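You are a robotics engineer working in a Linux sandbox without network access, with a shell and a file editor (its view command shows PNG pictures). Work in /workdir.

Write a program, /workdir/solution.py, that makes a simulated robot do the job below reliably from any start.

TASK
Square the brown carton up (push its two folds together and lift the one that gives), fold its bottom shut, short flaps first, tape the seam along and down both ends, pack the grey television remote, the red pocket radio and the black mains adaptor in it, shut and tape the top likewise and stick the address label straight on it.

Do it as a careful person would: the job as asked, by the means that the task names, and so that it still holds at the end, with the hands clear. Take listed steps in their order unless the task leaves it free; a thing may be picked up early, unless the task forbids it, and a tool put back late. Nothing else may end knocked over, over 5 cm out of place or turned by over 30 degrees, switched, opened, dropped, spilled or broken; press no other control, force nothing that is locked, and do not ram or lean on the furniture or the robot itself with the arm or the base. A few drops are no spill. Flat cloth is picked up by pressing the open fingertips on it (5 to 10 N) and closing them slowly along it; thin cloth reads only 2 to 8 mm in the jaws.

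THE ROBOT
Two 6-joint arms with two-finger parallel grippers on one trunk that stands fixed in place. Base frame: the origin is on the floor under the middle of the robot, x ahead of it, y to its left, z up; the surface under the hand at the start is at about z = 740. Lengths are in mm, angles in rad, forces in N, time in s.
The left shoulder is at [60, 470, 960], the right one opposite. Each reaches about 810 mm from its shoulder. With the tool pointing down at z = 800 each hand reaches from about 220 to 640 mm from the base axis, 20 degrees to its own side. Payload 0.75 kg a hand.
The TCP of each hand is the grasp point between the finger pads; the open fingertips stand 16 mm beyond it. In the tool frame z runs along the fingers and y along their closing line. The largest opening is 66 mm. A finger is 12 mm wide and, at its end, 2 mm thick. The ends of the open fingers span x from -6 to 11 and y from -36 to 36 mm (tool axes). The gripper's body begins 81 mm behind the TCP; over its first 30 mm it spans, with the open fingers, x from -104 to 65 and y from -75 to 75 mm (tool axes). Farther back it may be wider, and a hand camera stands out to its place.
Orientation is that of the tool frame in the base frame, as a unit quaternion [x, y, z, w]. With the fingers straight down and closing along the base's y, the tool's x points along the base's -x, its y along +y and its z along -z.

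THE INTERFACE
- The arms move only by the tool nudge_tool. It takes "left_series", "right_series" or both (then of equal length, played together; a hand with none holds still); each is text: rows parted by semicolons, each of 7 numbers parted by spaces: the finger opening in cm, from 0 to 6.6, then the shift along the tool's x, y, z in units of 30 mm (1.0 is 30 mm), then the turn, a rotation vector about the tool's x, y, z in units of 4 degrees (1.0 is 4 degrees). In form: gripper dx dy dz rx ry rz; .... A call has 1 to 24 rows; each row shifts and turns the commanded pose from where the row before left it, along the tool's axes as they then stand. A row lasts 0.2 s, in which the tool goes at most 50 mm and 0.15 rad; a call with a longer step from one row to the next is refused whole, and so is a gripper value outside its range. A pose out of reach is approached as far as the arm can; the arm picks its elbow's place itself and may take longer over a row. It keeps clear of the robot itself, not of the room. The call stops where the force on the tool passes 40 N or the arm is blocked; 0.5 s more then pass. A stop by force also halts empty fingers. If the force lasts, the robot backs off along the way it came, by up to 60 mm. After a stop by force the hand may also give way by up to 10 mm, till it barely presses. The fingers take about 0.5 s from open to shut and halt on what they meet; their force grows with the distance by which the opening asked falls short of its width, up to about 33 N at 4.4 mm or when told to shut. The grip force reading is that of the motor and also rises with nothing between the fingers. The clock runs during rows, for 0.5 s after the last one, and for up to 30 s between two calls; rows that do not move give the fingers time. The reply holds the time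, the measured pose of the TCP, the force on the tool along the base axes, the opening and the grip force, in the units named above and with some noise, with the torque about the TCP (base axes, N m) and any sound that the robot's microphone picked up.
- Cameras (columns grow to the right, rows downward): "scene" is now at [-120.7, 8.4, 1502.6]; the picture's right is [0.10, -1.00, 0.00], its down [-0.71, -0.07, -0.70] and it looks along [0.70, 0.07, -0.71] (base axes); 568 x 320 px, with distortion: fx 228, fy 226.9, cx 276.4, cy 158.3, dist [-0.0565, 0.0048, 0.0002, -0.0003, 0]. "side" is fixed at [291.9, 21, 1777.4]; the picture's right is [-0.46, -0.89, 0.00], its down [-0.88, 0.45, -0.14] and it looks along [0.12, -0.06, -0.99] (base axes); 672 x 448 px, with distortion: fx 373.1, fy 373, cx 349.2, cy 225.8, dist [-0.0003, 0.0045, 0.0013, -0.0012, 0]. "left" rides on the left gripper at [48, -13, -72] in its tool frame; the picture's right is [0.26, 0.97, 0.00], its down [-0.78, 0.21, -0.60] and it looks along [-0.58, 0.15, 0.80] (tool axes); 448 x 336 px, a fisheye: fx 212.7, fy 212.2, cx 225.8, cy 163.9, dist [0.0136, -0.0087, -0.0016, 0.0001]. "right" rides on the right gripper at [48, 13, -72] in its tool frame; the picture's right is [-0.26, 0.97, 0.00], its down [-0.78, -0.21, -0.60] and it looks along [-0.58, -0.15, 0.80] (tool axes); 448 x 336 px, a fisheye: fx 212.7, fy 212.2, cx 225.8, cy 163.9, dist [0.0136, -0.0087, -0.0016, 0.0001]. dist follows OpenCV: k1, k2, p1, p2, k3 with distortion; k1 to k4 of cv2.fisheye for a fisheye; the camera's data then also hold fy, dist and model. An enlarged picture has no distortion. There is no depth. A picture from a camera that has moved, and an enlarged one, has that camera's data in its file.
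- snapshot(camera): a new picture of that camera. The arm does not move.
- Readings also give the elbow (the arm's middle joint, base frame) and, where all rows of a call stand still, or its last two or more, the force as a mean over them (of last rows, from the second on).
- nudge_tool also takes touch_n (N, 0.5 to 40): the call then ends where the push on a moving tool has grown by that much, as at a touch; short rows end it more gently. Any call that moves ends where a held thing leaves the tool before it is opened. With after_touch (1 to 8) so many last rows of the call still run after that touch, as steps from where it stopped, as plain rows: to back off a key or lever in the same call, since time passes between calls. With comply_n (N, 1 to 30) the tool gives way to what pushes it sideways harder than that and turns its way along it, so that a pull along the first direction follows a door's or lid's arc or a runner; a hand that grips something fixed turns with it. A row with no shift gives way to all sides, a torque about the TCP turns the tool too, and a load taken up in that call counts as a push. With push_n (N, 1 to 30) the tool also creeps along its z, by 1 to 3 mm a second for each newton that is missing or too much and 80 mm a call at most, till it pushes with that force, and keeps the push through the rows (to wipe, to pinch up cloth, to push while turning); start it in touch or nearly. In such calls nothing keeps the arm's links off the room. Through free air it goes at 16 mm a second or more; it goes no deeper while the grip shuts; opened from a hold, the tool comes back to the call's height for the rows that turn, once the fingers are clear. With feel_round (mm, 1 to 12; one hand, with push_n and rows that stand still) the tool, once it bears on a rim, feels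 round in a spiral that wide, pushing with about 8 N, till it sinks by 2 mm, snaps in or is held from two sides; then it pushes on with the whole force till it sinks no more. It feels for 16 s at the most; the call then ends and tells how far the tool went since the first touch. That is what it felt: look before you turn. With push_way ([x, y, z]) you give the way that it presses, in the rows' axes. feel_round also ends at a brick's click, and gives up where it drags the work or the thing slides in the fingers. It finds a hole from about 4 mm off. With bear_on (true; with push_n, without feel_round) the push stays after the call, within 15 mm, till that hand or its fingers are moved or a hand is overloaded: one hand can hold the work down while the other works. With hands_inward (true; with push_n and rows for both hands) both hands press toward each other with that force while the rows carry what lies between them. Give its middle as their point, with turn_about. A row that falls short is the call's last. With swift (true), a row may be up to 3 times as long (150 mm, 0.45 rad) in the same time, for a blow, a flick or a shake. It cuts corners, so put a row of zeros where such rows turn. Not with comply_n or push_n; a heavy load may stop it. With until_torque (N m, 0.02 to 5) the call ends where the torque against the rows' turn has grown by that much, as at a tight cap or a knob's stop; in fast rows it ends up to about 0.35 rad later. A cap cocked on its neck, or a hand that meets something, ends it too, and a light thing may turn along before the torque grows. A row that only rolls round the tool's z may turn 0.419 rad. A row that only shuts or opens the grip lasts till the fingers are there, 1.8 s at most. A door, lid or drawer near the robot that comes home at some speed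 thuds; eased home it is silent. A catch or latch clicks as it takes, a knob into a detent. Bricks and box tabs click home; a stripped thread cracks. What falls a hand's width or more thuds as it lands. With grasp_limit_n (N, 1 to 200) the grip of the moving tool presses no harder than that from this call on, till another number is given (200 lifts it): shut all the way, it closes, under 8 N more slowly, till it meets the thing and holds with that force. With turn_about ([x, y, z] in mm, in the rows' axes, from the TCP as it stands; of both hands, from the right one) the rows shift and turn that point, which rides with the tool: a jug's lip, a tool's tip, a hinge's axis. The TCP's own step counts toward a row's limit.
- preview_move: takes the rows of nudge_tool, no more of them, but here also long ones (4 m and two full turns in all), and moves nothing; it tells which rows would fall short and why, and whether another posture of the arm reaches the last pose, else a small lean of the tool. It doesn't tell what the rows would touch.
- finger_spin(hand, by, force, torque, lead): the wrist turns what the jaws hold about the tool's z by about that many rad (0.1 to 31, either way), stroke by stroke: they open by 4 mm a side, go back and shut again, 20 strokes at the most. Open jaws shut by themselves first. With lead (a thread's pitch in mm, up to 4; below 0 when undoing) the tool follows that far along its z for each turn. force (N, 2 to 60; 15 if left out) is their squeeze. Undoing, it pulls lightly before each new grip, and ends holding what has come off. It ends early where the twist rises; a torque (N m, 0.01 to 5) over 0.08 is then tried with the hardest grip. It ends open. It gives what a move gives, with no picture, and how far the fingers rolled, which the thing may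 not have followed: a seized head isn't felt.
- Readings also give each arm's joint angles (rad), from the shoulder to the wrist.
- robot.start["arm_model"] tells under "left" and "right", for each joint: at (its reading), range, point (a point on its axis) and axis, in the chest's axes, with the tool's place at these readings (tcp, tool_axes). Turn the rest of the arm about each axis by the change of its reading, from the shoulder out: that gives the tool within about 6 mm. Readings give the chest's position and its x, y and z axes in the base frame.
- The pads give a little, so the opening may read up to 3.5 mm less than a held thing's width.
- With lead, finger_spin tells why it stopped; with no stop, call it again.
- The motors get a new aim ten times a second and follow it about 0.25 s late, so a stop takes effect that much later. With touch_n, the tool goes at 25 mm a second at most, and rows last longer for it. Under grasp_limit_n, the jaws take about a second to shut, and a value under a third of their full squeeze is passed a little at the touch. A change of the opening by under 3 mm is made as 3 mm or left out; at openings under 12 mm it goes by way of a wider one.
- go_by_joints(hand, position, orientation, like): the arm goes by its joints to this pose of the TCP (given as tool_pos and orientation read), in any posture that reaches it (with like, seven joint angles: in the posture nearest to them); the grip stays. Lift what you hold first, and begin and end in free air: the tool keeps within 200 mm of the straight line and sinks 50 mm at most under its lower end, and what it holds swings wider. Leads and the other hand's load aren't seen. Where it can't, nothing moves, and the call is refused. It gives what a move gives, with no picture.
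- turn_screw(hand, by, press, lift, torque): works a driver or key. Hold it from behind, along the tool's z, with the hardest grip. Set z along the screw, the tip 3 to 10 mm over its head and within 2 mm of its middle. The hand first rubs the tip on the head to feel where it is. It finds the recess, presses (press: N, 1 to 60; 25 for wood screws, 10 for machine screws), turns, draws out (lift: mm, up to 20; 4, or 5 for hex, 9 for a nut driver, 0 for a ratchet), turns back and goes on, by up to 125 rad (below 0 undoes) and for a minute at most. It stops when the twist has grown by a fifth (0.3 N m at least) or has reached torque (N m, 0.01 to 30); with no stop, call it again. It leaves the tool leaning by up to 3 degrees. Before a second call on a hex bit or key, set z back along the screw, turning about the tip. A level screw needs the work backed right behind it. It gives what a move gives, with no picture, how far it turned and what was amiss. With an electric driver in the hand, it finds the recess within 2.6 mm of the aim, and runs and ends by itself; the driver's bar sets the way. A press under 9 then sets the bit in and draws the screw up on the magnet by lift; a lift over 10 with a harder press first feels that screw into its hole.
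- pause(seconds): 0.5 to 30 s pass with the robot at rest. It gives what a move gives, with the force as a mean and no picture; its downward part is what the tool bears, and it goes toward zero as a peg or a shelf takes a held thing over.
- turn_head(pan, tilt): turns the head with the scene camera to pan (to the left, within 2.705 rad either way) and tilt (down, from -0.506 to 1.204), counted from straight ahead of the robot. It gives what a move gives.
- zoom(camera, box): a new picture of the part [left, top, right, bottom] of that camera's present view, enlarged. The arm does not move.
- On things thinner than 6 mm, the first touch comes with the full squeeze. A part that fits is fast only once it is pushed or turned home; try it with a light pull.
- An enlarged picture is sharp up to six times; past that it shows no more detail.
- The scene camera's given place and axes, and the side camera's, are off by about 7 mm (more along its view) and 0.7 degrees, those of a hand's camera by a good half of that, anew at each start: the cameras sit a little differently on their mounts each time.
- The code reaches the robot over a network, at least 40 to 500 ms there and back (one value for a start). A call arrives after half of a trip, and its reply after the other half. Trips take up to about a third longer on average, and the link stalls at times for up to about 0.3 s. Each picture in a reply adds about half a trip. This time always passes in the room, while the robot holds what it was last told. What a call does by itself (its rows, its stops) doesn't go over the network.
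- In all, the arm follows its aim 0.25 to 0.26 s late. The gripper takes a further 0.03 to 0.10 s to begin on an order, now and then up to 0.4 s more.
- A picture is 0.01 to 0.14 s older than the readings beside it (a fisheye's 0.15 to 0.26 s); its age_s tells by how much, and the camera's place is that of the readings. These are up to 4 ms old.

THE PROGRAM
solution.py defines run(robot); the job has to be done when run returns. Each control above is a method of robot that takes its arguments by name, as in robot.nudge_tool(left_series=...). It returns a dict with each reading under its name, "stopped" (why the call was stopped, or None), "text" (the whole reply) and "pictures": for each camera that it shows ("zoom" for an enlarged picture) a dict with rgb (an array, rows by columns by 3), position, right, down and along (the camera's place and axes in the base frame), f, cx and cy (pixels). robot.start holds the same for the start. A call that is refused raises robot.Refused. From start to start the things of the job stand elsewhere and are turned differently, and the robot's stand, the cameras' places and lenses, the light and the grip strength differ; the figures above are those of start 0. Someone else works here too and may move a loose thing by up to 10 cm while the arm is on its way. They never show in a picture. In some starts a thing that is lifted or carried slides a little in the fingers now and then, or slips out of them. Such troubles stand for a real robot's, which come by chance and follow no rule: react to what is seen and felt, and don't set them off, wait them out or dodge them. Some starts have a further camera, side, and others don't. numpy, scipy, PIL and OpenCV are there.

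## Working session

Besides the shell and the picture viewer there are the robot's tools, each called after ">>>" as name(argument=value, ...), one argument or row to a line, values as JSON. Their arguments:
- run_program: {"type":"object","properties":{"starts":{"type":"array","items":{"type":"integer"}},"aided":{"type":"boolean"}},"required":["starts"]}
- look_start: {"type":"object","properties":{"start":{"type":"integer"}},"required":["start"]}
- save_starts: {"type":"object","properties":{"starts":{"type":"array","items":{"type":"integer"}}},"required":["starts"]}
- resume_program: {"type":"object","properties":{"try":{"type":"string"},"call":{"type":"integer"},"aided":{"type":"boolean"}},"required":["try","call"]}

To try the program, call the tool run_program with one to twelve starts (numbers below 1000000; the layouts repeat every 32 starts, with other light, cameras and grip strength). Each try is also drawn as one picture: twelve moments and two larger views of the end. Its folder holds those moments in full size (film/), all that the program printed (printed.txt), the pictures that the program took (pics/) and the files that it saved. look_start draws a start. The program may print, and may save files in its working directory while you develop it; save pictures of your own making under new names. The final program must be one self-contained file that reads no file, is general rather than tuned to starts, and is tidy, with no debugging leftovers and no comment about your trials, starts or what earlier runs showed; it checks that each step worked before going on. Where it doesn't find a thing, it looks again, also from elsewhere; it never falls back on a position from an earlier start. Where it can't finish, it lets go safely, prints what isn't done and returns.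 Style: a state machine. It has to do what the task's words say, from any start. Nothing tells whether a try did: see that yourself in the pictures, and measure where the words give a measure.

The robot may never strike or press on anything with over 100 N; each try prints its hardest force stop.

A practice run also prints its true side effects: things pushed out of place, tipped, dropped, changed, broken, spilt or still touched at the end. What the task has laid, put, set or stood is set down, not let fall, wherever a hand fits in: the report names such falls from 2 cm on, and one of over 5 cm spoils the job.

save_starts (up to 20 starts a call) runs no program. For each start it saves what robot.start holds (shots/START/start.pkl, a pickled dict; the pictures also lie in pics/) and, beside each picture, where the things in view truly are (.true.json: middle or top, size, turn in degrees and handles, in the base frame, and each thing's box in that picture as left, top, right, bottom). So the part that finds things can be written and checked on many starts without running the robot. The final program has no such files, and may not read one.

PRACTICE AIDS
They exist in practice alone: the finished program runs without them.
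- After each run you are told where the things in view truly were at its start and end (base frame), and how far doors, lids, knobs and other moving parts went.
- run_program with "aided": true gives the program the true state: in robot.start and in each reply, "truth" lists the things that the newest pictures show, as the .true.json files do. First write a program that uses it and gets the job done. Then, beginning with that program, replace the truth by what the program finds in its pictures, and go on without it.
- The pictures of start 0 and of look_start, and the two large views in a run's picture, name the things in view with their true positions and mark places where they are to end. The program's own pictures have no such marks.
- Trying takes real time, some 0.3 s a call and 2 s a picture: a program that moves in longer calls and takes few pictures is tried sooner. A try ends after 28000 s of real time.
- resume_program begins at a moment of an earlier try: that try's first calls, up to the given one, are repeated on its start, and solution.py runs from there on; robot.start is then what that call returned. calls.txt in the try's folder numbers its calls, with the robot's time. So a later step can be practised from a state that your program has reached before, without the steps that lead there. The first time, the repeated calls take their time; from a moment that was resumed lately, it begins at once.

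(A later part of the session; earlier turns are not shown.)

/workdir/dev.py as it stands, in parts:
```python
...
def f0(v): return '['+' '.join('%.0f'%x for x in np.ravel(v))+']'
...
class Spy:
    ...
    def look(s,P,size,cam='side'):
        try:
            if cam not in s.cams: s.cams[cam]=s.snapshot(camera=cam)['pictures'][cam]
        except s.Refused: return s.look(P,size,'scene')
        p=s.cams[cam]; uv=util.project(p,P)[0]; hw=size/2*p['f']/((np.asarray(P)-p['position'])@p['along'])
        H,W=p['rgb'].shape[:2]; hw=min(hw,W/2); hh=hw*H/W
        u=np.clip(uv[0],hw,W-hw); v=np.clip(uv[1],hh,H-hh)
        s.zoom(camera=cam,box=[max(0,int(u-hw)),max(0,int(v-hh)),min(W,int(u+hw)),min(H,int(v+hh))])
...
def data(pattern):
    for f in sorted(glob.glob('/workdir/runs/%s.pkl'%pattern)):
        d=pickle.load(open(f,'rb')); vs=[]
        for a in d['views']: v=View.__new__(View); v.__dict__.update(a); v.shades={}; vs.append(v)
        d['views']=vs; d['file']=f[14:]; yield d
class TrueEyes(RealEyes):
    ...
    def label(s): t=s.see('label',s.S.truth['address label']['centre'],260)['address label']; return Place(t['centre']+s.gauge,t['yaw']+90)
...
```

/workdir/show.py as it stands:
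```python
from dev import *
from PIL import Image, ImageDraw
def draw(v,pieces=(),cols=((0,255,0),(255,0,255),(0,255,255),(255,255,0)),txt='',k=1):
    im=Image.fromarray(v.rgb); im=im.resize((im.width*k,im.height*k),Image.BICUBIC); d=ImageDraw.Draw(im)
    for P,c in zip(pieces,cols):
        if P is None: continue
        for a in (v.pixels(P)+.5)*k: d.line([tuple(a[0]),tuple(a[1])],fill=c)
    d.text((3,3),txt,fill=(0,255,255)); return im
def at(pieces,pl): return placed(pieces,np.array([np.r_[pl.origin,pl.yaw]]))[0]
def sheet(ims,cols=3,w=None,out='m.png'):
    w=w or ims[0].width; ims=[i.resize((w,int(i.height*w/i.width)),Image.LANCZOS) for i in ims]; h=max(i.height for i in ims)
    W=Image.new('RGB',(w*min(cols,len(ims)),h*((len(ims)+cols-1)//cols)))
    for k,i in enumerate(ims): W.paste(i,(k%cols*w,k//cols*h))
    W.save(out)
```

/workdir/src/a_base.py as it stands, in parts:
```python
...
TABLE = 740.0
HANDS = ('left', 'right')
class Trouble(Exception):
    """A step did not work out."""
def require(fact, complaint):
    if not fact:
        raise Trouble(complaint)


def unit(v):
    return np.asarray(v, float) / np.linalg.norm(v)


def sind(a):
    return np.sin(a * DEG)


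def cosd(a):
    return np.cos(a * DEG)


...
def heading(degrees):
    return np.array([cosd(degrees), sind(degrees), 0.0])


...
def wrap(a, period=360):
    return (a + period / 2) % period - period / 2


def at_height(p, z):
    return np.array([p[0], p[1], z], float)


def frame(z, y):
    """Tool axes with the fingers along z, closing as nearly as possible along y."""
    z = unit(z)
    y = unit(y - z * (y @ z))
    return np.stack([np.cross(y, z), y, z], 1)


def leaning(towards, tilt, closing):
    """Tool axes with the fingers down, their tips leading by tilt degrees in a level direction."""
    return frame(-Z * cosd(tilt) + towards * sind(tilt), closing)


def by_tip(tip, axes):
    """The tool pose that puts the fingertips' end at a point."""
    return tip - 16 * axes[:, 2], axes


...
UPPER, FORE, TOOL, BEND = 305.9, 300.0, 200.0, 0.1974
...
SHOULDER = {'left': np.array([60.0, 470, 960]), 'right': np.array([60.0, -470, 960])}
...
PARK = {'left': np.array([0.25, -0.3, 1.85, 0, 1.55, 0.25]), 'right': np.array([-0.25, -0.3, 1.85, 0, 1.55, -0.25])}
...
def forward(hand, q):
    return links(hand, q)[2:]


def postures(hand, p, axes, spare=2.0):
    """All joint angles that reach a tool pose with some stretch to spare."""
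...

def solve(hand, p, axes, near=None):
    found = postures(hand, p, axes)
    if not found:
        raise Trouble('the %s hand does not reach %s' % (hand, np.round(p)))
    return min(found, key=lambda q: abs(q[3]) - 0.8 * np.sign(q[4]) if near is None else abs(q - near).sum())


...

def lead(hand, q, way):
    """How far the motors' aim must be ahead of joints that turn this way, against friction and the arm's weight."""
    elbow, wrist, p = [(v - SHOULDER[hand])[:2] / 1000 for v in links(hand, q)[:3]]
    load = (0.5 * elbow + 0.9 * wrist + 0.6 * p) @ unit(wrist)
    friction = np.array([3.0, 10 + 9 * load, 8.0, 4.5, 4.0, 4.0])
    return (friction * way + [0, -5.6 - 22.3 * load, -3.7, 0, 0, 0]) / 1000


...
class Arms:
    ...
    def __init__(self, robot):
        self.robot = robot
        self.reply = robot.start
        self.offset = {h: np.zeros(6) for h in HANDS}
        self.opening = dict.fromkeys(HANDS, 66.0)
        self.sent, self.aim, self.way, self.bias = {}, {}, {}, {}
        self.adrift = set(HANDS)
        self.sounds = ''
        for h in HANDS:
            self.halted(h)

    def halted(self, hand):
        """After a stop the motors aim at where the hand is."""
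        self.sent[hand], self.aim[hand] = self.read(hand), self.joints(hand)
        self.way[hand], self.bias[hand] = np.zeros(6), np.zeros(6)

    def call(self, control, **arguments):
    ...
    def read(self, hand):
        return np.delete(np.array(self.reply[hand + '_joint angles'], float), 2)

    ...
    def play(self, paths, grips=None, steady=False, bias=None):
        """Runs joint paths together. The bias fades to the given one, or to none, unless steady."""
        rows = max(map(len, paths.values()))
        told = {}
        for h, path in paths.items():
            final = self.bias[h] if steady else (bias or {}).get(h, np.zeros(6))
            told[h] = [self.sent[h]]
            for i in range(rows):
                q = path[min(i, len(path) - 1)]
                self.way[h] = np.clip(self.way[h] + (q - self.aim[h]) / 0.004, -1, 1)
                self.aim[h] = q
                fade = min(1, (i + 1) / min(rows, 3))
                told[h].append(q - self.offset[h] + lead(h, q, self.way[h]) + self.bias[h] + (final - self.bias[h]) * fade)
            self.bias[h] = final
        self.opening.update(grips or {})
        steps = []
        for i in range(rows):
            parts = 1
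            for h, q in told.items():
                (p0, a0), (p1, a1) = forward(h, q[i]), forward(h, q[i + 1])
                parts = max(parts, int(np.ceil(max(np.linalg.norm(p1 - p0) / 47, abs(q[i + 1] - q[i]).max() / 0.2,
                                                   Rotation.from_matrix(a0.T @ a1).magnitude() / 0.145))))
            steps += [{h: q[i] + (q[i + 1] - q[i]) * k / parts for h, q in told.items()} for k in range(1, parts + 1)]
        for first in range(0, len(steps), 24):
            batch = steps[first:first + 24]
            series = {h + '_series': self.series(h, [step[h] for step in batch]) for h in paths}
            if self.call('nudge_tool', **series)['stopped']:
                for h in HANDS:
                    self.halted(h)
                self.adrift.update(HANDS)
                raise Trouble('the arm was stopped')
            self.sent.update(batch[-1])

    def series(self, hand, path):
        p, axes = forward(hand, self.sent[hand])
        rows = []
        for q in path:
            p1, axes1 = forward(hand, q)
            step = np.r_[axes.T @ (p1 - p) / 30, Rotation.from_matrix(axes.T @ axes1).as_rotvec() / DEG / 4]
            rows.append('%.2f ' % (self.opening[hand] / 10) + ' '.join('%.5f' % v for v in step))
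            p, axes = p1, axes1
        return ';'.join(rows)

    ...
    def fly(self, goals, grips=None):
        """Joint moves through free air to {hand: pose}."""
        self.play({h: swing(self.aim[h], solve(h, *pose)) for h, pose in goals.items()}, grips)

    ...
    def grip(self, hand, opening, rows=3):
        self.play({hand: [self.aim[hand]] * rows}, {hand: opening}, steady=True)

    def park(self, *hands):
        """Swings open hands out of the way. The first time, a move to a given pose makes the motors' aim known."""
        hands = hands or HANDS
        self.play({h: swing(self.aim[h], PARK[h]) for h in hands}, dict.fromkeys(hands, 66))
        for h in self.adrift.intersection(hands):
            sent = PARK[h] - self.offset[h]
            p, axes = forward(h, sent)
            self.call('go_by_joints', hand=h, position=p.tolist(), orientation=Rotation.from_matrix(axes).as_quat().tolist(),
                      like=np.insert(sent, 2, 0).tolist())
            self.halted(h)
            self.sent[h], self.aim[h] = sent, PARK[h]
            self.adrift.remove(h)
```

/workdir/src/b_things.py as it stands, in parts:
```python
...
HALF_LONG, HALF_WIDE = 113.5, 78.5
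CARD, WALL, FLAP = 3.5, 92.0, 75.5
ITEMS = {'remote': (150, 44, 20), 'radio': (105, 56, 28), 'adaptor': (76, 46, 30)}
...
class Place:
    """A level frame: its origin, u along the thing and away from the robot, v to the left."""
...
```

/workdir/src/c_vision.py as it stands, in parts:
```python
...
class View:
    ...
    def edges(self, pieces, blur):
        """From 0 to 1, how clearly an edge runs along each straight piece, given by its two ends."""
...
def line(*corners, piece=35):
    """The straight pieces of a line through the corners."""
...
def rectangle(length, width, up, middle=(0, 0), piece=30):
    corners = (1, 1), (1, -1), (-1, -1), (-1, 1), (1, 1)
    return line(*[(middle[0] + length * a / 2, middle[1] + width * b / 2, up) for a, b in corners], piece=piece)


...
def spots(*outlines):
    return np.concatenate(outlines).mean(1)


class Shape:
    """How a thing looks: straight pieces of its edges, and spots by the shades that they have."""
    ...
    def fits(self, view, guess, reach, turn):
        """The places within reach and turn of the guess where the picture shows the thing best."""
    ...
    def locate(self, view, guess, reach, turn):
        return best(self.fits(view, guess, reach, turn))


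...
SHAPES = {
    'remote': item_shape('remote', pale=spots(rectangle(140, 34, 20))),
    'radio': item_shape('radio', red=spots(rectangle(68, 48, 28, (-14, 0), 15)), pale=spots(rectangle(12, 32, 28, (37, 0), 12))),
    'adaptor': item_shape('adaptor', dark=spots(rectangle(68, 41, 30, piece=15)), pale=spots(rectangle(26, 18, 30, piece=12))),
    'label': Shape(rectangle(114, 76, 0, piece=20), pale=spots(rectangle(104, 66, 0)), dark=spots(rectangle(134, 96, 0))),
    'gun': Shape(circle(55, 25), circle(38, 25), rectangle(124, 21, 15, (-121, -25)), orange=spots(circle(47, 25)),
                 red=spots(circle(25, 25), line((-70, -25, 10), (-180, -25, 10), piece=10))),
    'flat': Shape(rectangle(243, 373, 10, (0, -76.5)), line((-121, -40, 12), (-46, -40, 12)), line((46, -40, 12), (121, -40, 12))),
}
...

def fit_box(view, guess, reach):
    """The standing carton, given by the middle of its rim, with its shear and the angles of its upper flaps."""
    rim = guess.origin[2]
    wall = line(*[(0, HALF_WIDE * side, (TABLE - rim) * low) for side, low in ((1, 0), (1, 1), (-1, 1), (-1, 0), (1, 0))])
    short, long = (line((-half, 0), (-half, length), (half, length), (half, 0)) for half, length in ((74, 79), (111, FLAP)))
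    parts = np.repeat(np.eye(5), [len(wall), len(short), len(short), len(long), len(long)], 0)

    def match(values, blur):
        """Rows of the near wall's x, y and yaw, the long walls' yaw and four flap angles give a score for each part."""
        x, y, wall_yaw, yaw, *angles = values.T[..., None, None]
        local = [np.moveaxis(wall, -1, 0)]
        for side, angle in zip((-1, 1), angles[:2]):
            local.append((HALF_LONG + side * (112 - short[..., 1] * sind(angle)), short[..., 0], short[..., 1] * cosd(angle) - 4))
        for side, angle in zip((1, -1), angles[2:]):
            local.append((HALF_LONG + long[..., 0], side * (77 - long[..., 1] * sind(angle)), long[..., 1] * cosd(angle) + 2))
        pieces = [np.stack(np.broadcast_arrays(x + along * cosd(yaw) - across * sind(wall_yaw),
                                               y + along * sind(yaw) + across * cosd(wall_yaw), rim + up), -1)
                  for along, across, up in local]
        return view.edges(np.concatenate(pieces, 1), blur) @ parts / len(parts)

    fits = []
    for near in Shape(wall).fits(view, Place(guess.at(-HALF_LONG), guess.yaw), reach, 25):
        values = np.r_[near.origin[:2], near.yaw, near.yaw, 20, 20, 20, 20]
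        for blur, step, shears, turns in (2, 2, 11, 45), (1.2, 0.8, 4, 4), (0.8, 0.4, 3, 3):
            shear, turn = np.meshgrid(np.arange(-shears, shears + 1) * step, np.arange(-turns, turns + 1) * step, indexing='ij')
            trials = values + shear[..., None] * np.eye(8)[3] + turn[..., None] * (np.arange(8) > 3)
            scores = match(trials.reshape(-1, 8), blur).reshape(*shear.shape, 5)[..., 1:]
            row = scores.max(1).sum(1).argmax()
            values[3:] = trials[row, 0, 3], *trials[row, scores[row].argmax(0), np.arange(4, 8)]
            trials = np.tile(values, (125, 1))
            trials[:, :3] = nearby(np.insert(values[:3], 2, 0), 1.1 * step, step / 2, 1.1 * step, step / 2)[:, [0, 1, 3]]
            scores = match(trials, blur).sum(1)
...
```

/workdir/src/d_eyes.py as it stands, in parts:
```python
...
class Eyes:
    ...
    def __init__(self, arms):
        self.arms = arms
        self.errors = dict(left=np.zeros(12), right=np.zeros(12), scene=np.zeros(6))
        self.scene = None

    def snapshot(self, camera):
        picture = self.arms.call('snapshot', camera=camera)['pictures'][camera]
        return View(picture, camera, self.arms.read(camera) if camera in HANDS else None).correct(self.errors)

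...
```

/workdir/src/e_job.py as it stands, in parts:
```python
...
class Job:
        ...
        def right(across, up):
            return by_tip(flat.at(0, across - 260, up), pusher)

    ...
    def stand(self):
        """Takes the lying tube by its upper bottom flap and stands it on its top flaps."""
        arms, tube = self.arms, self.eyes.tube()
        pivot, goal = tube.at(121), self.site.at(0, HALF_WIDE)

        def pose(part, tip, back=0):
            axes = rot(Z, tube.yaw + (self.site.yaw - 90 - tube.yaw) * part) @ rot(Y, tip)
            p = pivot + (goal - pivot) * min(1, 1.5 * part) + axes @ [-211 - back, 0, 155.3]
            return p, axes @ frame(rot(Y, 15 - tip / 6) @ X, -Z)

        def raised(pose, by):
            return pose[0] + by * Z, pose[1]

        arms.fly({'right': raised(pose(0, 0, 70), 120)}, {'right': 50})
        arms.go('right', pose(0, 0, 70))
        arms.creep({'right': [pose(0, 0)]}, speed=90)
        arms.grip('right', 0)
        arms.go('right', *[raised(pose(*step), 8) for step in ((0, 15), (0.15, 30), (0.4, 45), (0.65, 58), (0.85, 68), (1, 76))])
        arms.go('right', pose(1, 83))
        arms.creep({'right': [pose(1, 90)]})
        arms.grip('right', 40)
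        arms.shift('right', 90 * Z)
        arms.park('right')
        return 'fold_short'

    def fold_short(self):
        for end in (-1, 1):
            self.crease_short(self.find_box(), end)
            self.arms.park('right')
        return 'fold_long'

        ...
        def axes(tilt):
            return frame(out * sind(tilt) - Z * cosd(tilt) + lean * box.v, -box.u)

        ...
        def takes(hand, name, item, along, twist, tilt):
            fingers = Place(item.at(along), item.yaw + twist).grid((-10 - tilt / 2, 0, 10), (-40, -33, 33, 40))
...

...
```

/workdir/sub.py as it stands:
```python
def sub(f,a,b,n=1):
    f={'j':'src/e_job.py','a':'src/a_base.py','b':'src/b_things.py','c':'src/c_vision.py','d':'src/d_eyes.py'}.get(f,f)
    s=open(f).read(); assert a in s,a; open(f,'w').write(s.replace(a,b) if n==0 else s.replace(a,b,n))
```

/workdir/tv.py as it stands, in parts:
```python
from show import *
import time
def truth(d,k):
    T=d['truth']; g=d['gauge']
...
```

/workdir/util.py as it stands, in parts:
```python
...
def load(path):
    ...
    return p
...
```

```bash
cd /workdir && cat > t2.py <<'E'
from tv import *
ims=[]
for d in data('064_start*/data/*_box'):
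    if d['state'] not in('fold_short','fold_long','spread') and '208' not in d['file']: continue
    v=d['views'][0]; T=truth(d,'box'); rim=835.5 if d['upright'] else 907.5; B=Place(at_height(T.at(-2),rim),T.yaw); out=''
    A=np.arange(-30,120,2.)
    for side in(-1,1):
        P=np.array([[[B.at(side*(112-79*sind(a)),s+e,79*cosd(a)-4) for e in(-14,14)] for s in(-56,-28,0,28,56)] for a in A])
        s=v.edges(P,1.2).mean(1)
        out+=' | '+' '.join('%.0f:%.2f'%(A[m][s[m].argmax()],s[m].max()) for m in((A<15),(A>=15)&(A<70),(A>=70)))
    print(d['file'][9:].replace('data/',''),out)
    if d['file'][-11:-8] in('068','105','354','208'): ims.append(draw(v,[at(np.concatenate([rectangle(227,157,0),rectangle(227,157,740-rim)]),B)[::2]],k=2).crop((330,40,830,620)))
sheet(ims[:3],3,450)
E
python3 t2.py
```

```text
12/067_box.pkl  | -4:0.64 16:0.40 106:0.65 | 4:0.83 48:0.33 94:0.43
22/066_box.pkl  | -2:0.67 16:0.52 104:0.66 | 2:0.81 48:0.41 92:0.45
29/066_box.pkl  | -4:0.66 24:0.30 106:0.67 | 2:0.87 46:0.41 94:0.49
29/084_box.pkl  | 10:0.74 16:0.36 90:0.77 | 2:0.85 46:0.35 94:0.40
29/103_box.pkl  | 10:0.74 16:0.26 88:0.78 | -20:0.37 48:0.67 98:0.91
8/068_box.pkl  | -6:0.63 18:0.24 108:0.67 | 4:0.83 50:0.38 96:0.42
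8/086_box.pkl  | 8:0.81 68:0.25 92:0.84 | 2:0.84 50:0.42 96:0.39
8/105_box.pkl  | 8:0.85 16:0.11 90:0.89 | 0:0.36 48:0.68 88:0.93
8/197_box.pkl  | -2:0.73 20:0.66 84:0.81 | 2:0.76 44:0.39 86:0.57
8/208_box.pkl  | 0:0.61 22:0.77 84:0.83 | 2:0.78 42:0.48 86:0.67
8/336_box.pkl  | -2:0.79 22:0.14 110:0.79 | 2:0.73 44:0.51 86:0.69
8/354_box.pkl  | 14:0.50 16:0.74 88:0.81 | 0:0.62 42:0.44 86:0.67
8/373_box.pkl  | 14:0.47 18:0.79 88:0.80 | 4:0.43 44:0.41 84:0.92
```

View /workdir/m.png

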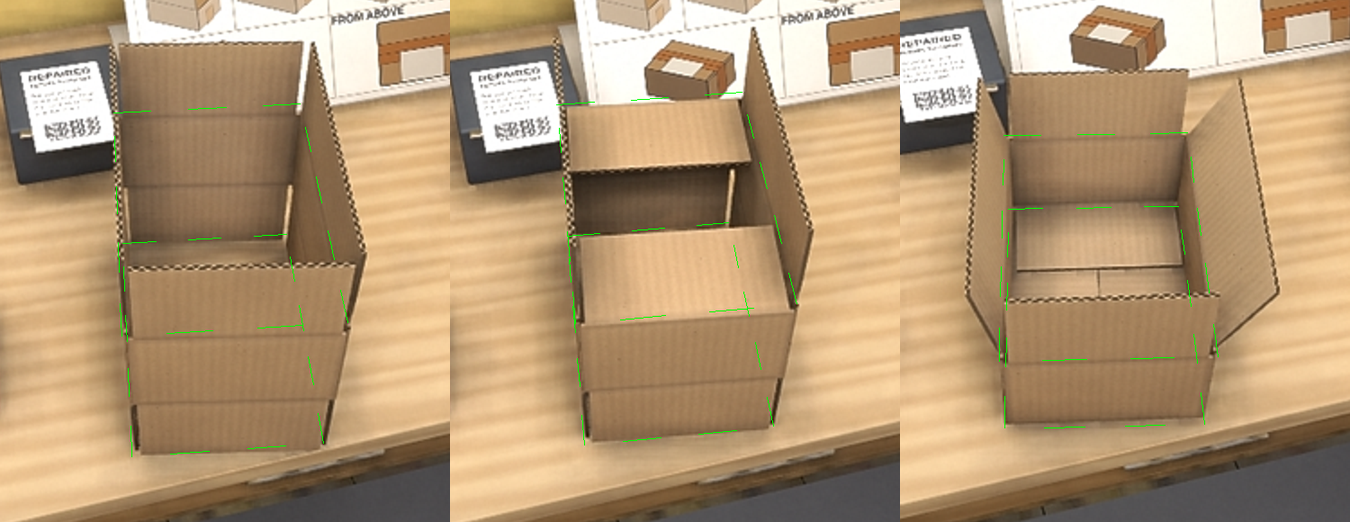

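```bash
cd /workdir && cp -r src src_064 && python3 - <<'E'
from sub import sub
# ---- vision
sub('c','''def fit_box(view, guess, reach):
    """The standing carton, given by the middle of its rim, with its shear and the angles of its upper flaps."""
    rim = guess.origin[2]
    wall = line(*[(0, HALF_WIDE * side, (TABLE - rim) * low) for side, low in ((1, 0), (1, 1), (-1, 1), (-1, 0), (1, 0))])
''','''def near_wall(height):
    return line(*[(0, HALF_WIDE * side, -height * low) for side, low in ((1, 0), (1, 1), (-1, 1), (-1, 0), (1, 0))])


def fit_shut_box(view, guess, reach):
    """The carton with its upper flaps shut, given by the middle of its rim."""
    lid = rectangle(2 * HALF_LONG, 2 * HALF_WIDE, 2), line((-HALF_LONG, 0, CARD), (HALF_LONG, 0, CARD))
    return Shape(near_wall(guess.origin[2] - TABLE) - HALF_LONG * X, *lid).locate(view, guess, reach, reach / 3)


def fit_open_box(view, guess, reach, flaps):
    """The open carton, given by the middle of its rim, with the angles of its flaps: near, far, left and right."""
    rim = guess.origin[2]
    wall = near_wall(rim - TABLE)
''')
sub('c','''        values = np.r_[near.origin[:2], near.yaw, near.yaw, 20, 20, 20, 20]
        for blur, step, shears, turns in (2, 2, 11, 45), (1.2, 0.8, 4, 4), (0.8, 0.4, 3, 3):''','''        values = np.r_[near.origin[:2], near.yaw, near.yaw, flaps]
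        for blur, step, shears, turns in (2, 2, 8, 11), (1.2, 0.8, 4, 4), (0.8, 0.4, 3, 3):''')
sub('c','''        x, y, wall_yaw, yaw, *angles = values
        fits.append(Place([x, y, rim] + HALF_LONG * heading(yaw), yaw, score=scores.max(), shear=wall_yaw - yaw,
                          flaps=dict(zip(('near', 'far', 'left', 'right'), angles))))
''','''        x, y, _, yaw = values[:4]
        fits.append(Place([x, y, rim] + HALF_LONG * heading(yaw), yaw, score=scores.max(), flaps=values[4:]))
''')
sub('c','''    'flat': Shape(''','''    'stuck label': Shape(rectangle(114, 76, 0, piece=20), pale=spots(rectangle(104, 66, 0))),
    'roller': Shape(line((6, 24, 25), (-8, 24, 8), (8, 24, -8), (8, -24, -8), (-8, -24, 8), (6, -24, 25), piece=16),
                    orange=spots(line((4, 20, -4), (4, -20, -4), piece=6), line((5, 20, 22), (5, -20, 22), piece=6))),
    'flat carton': Shape(''')
sub('c','''Shape(rectangle(243, 373, 10, (0, -76.5)), line((-121, -40, 12), (-46, -40, 12)), line((46, -40, 12), (121, -40, 12))),''','''Shape(rectangle(243, 373, 10), *[line((46 * end, 36.5, 12), (121 * end, 36.5, 12)) for end in (-1, 1)]),''')
# ---- eyes
sub('d','''        self.scene = None

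''','''        self.scene = None
        self.seen = {}

''')
sub('d','''BENCH = ''','''# The height at which each thing is looked for, how far it may be turned and how wide a close picture of it is.
SOUGHT = {'remote': (TABLE, 180, 300), 'radio': (TABLE, 180, 300), 'adaptor': (TABLE, 180, 300), 'label': (815, 30, 260),
          'gun': (770, 60, 480), 'flat carton': (TABLE, 30, 480)}
BENCH = ''')
open('src/d_eyes.py','a').write('''
    def glance(self, point):
        """A picture from the right hand, held over a point with its wide view along the base's x."""
        arms = self.arms
        out = at_height(point - SHOULDER['right'], 0)
        over = at_height(SHOULDER['right'] + unit(out) * min(570, np.linalg.norm(out)), 1060)
        arms.fly({'right': (over, frame(-Z, -X))})
        arms.grip('right', 66, rows=2)
        view = self.snapshot('right')
        arms.park('right')
        return view

    def search(self, name, fit, guess, size, least, reaches=(40, 140)):
        """Looks for a thing near the guess, then farther from it, and then from the right hand if that is free."""
        for reach in reaches:
            place = fit(self.look(guess.origin, size + 2 * max(0, reach - 40)), guess, reach)
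            if reach > 40:
                place = fit(self.look(place.origin, size), place, 20)
            if place.score > least:
                return place
        if self.arms.parked('right'):
            place = fit(self.glance(guess.origin), guess, reaches[-1])
        require(place.score > least, 'the %s is not to be seen' % name)
        return place

    def find(self, name):
        """Where a thing lies: looked for where it was last seen, and else all over the bench."""
        height, turn, size = SOUGHT[name]
        shape = SHAPES[name]
        whole = 420 if shape.shades else 150
        guess, reaches = (self.seen[name], (40, whole)) if name in self.seen else (Place([470, -230, height], 0), (whole,))
        place = self.search(name, lambda *where: shape.locate(*where, turn), guess, size, 0.76 if shape.shades else 0.5, reaches)
        self.seen[name] = Place(place.origin, wrap(place.yaw, 180)) if name in ITEMS else place
        return self.seen[name]

    def confirm(self, name, hand):
        """Where a thing lies by the camera of the hand that is about to take it."""
        self.arms.grip(hand, 66, rows=1)
        guess = self.seen[name]
        place = SHAPES[name].locate(self.snapshot(hand), guess, 30, 180 if name in ITEMS else 15)
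        place = Place(place.origin, guess.yaw + wrap(place.yaw - guess.yaw, 180), score=place.score)
        still = np.linalg.norm(place.origin - guess.origin) < 14 and abs(place.yaw - guess.yaw) < 10
        require(place.score > 0.62 and still, 'the %s has been moved' % name)
        return place
''')
# ---- arms
s=open('src/a_base.py').read()
i=s.index("        rows = max(map(len, paths.values()))\n        told = {}"); j=s.index("    def series(self")
s=s[:i]+'''        rows = max(map(len, paths.values()))
        told = [{} for _ in range(rows)]
        for h, path in paths.items():
            final = self.bias[h] if steady else (bias or {}).get(h, np.zeros(6))
            for i in range(rows):
                q = path[min(i, len(path) - 1)]
                self.way[h] = np.clip(self.way[h] + (q - self.aim[h]) / 0.004, -1, 1)
                self.aim[h] = q
                fade = min(1, (i + 1) / min(rows, 3))
                told[i][h] = q - self.offset[h] + lead(h, q, self.way[h]) + self.bias[h] + (final - self.bias[h]) * fade
            self.bias[h] = final
        self.opening.update(grips or {})
        self.send(told)

    def send(self, told):
        """Sends rows of {hand: joint angles}. Friction alone can trip a stop, so after one it goes on once more."""
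        for _ in range(2):
            steps = divided([{h: self.sent[h] for h in told[0]}] + told)
            for first in range(0, len(steps), 24):
                batch = steps[first:first + 24]
                series = {h + '_series': self.series(h, [step[h] for step in batch]) for h in told[0]}
                stopped = self.call('nudge_tool', **series)['stopped']
                if stopped:
                    break
                self.sent.update(batch[-1])
            else:
                return
            self.sent = {h: self.read(h) for h in HANDS}
            self.adrift.update(HANDS)
            if self.held and 'left the tool' in stopped:
                break
            told = steps[first + np.argmin([sum(abs(q - self.sent[h]).sum() for h, q in step.items()) for step in batch]):]
        for h in HANDS:
            self.halted(h)
        raise Trouble('the arm was ' + stopped)

'''+s[j:]
s=s.replace('''def lead(hand''','''def divided(rows):
    """The steps from each row of {hand: joint angles} to the next, none longer than the robot takes."""
    steps = []
    for start, end in zip(rows, rows[1:]):
        parts = 1
        for h in start:
            (p0, a0), (p1, a1) = forward(h, start[h]), forward(h, end[h])
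            turn = Rotation.from_matrix(a0.T @ a1).magnitude()
            parts = max(parts, int(np.ceil(max(np.linalg.norm(p1 - p0) / 47, abs(end[h] - start[h]).max() / 0.2, turn / 0.145))))
        steps += [{h: start[h] + (end[h] - start[h]) * k / parts for h in start} for k in range(1, parts + 1)]
    return steps


def lead(hand''').replace('''        self.sounds = ''
        for h''','''        self.sounds = ''
        self.held = None
        for h''').replace('''    def park(self''','''    def parked(self, hand):
        return np.allclose(self.aim[hand], PARK[hand], atol=0.1)

    def park(self''').replace('''def solve(hand''','''def reaches(hand, poses, spare=8):
    return all(postures(hand, *pose, spare) for pose in poses)


def solve(hand''')
open('src/a_base.py','w').write(s)
E
grep -h STOP runs/064_start*/log.txt | cut -c1-140; cat > t3.py <<'E'
from dev import *
L=pickle.load(open('layouts.pkl','rb'))
def short(hand,p,A): return np.linalg.norm(p-A[:,2]*TOOL-SHOULDER[hand])-604
for n in (1,3,4,7,14,6,24,8):
    t=L[n]['address label']; label=Place(t['centre'],t['yaw']+90); axes=leaning(label.u,35,-label.u)
    def under(bend, opening, back=0.0, up=0.0):
        end = label.at(22 * (1 - cosd(bend)) - 57 - back, 0, 22 * sind(bend) + up)
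        return by_tip(end + 14 * axes[:, 2] - opening / 2 * axes[:, 1], axes)
    print(n,f0([short('right',*under(*a)) for a in ((0,30,40,100),(0,30),(50,30),(50,0,0,2),(50,0,-5,20),(50,0,-20,90),(50,0,10,140))]))
E
python3 t3.py
```

```text
     #80 STOP stopped in row 1 (right hand): the held thing left the tool; the commanded pose is now the
     #44 STOP stopped in row 3 (right hand): the force on the tool passed its limit at 40 N (the reading
     #79 STOP stopped in row 1 (right hand): the held thing left the tool; the commanded pose is now the
     #45 STOP stopped in row 17 (right hand): the force on the tool passed its limit at 40 N (the readin
     #179 STOP stopped in row 4 (right hand): the force on the tool passed its limit at 40 N (the reading
1 [-17 -6 -0 -8 -4 16 10]
3 [-22 -11 -5 -13 -9 12 5]
4 [-39 -23 -16 -26 -21 2 -8]
7 [1 7 12 5 9 27 24]
14 [-9 -2 3 -4 -0 19 15]
6 [-79 -57 -48 -60 -54 -29 -43]
24 [-58 -38 -30 -41 -35 -12 -24]
8 [-59 -45 -39 -48 -43 -21 -28]
```

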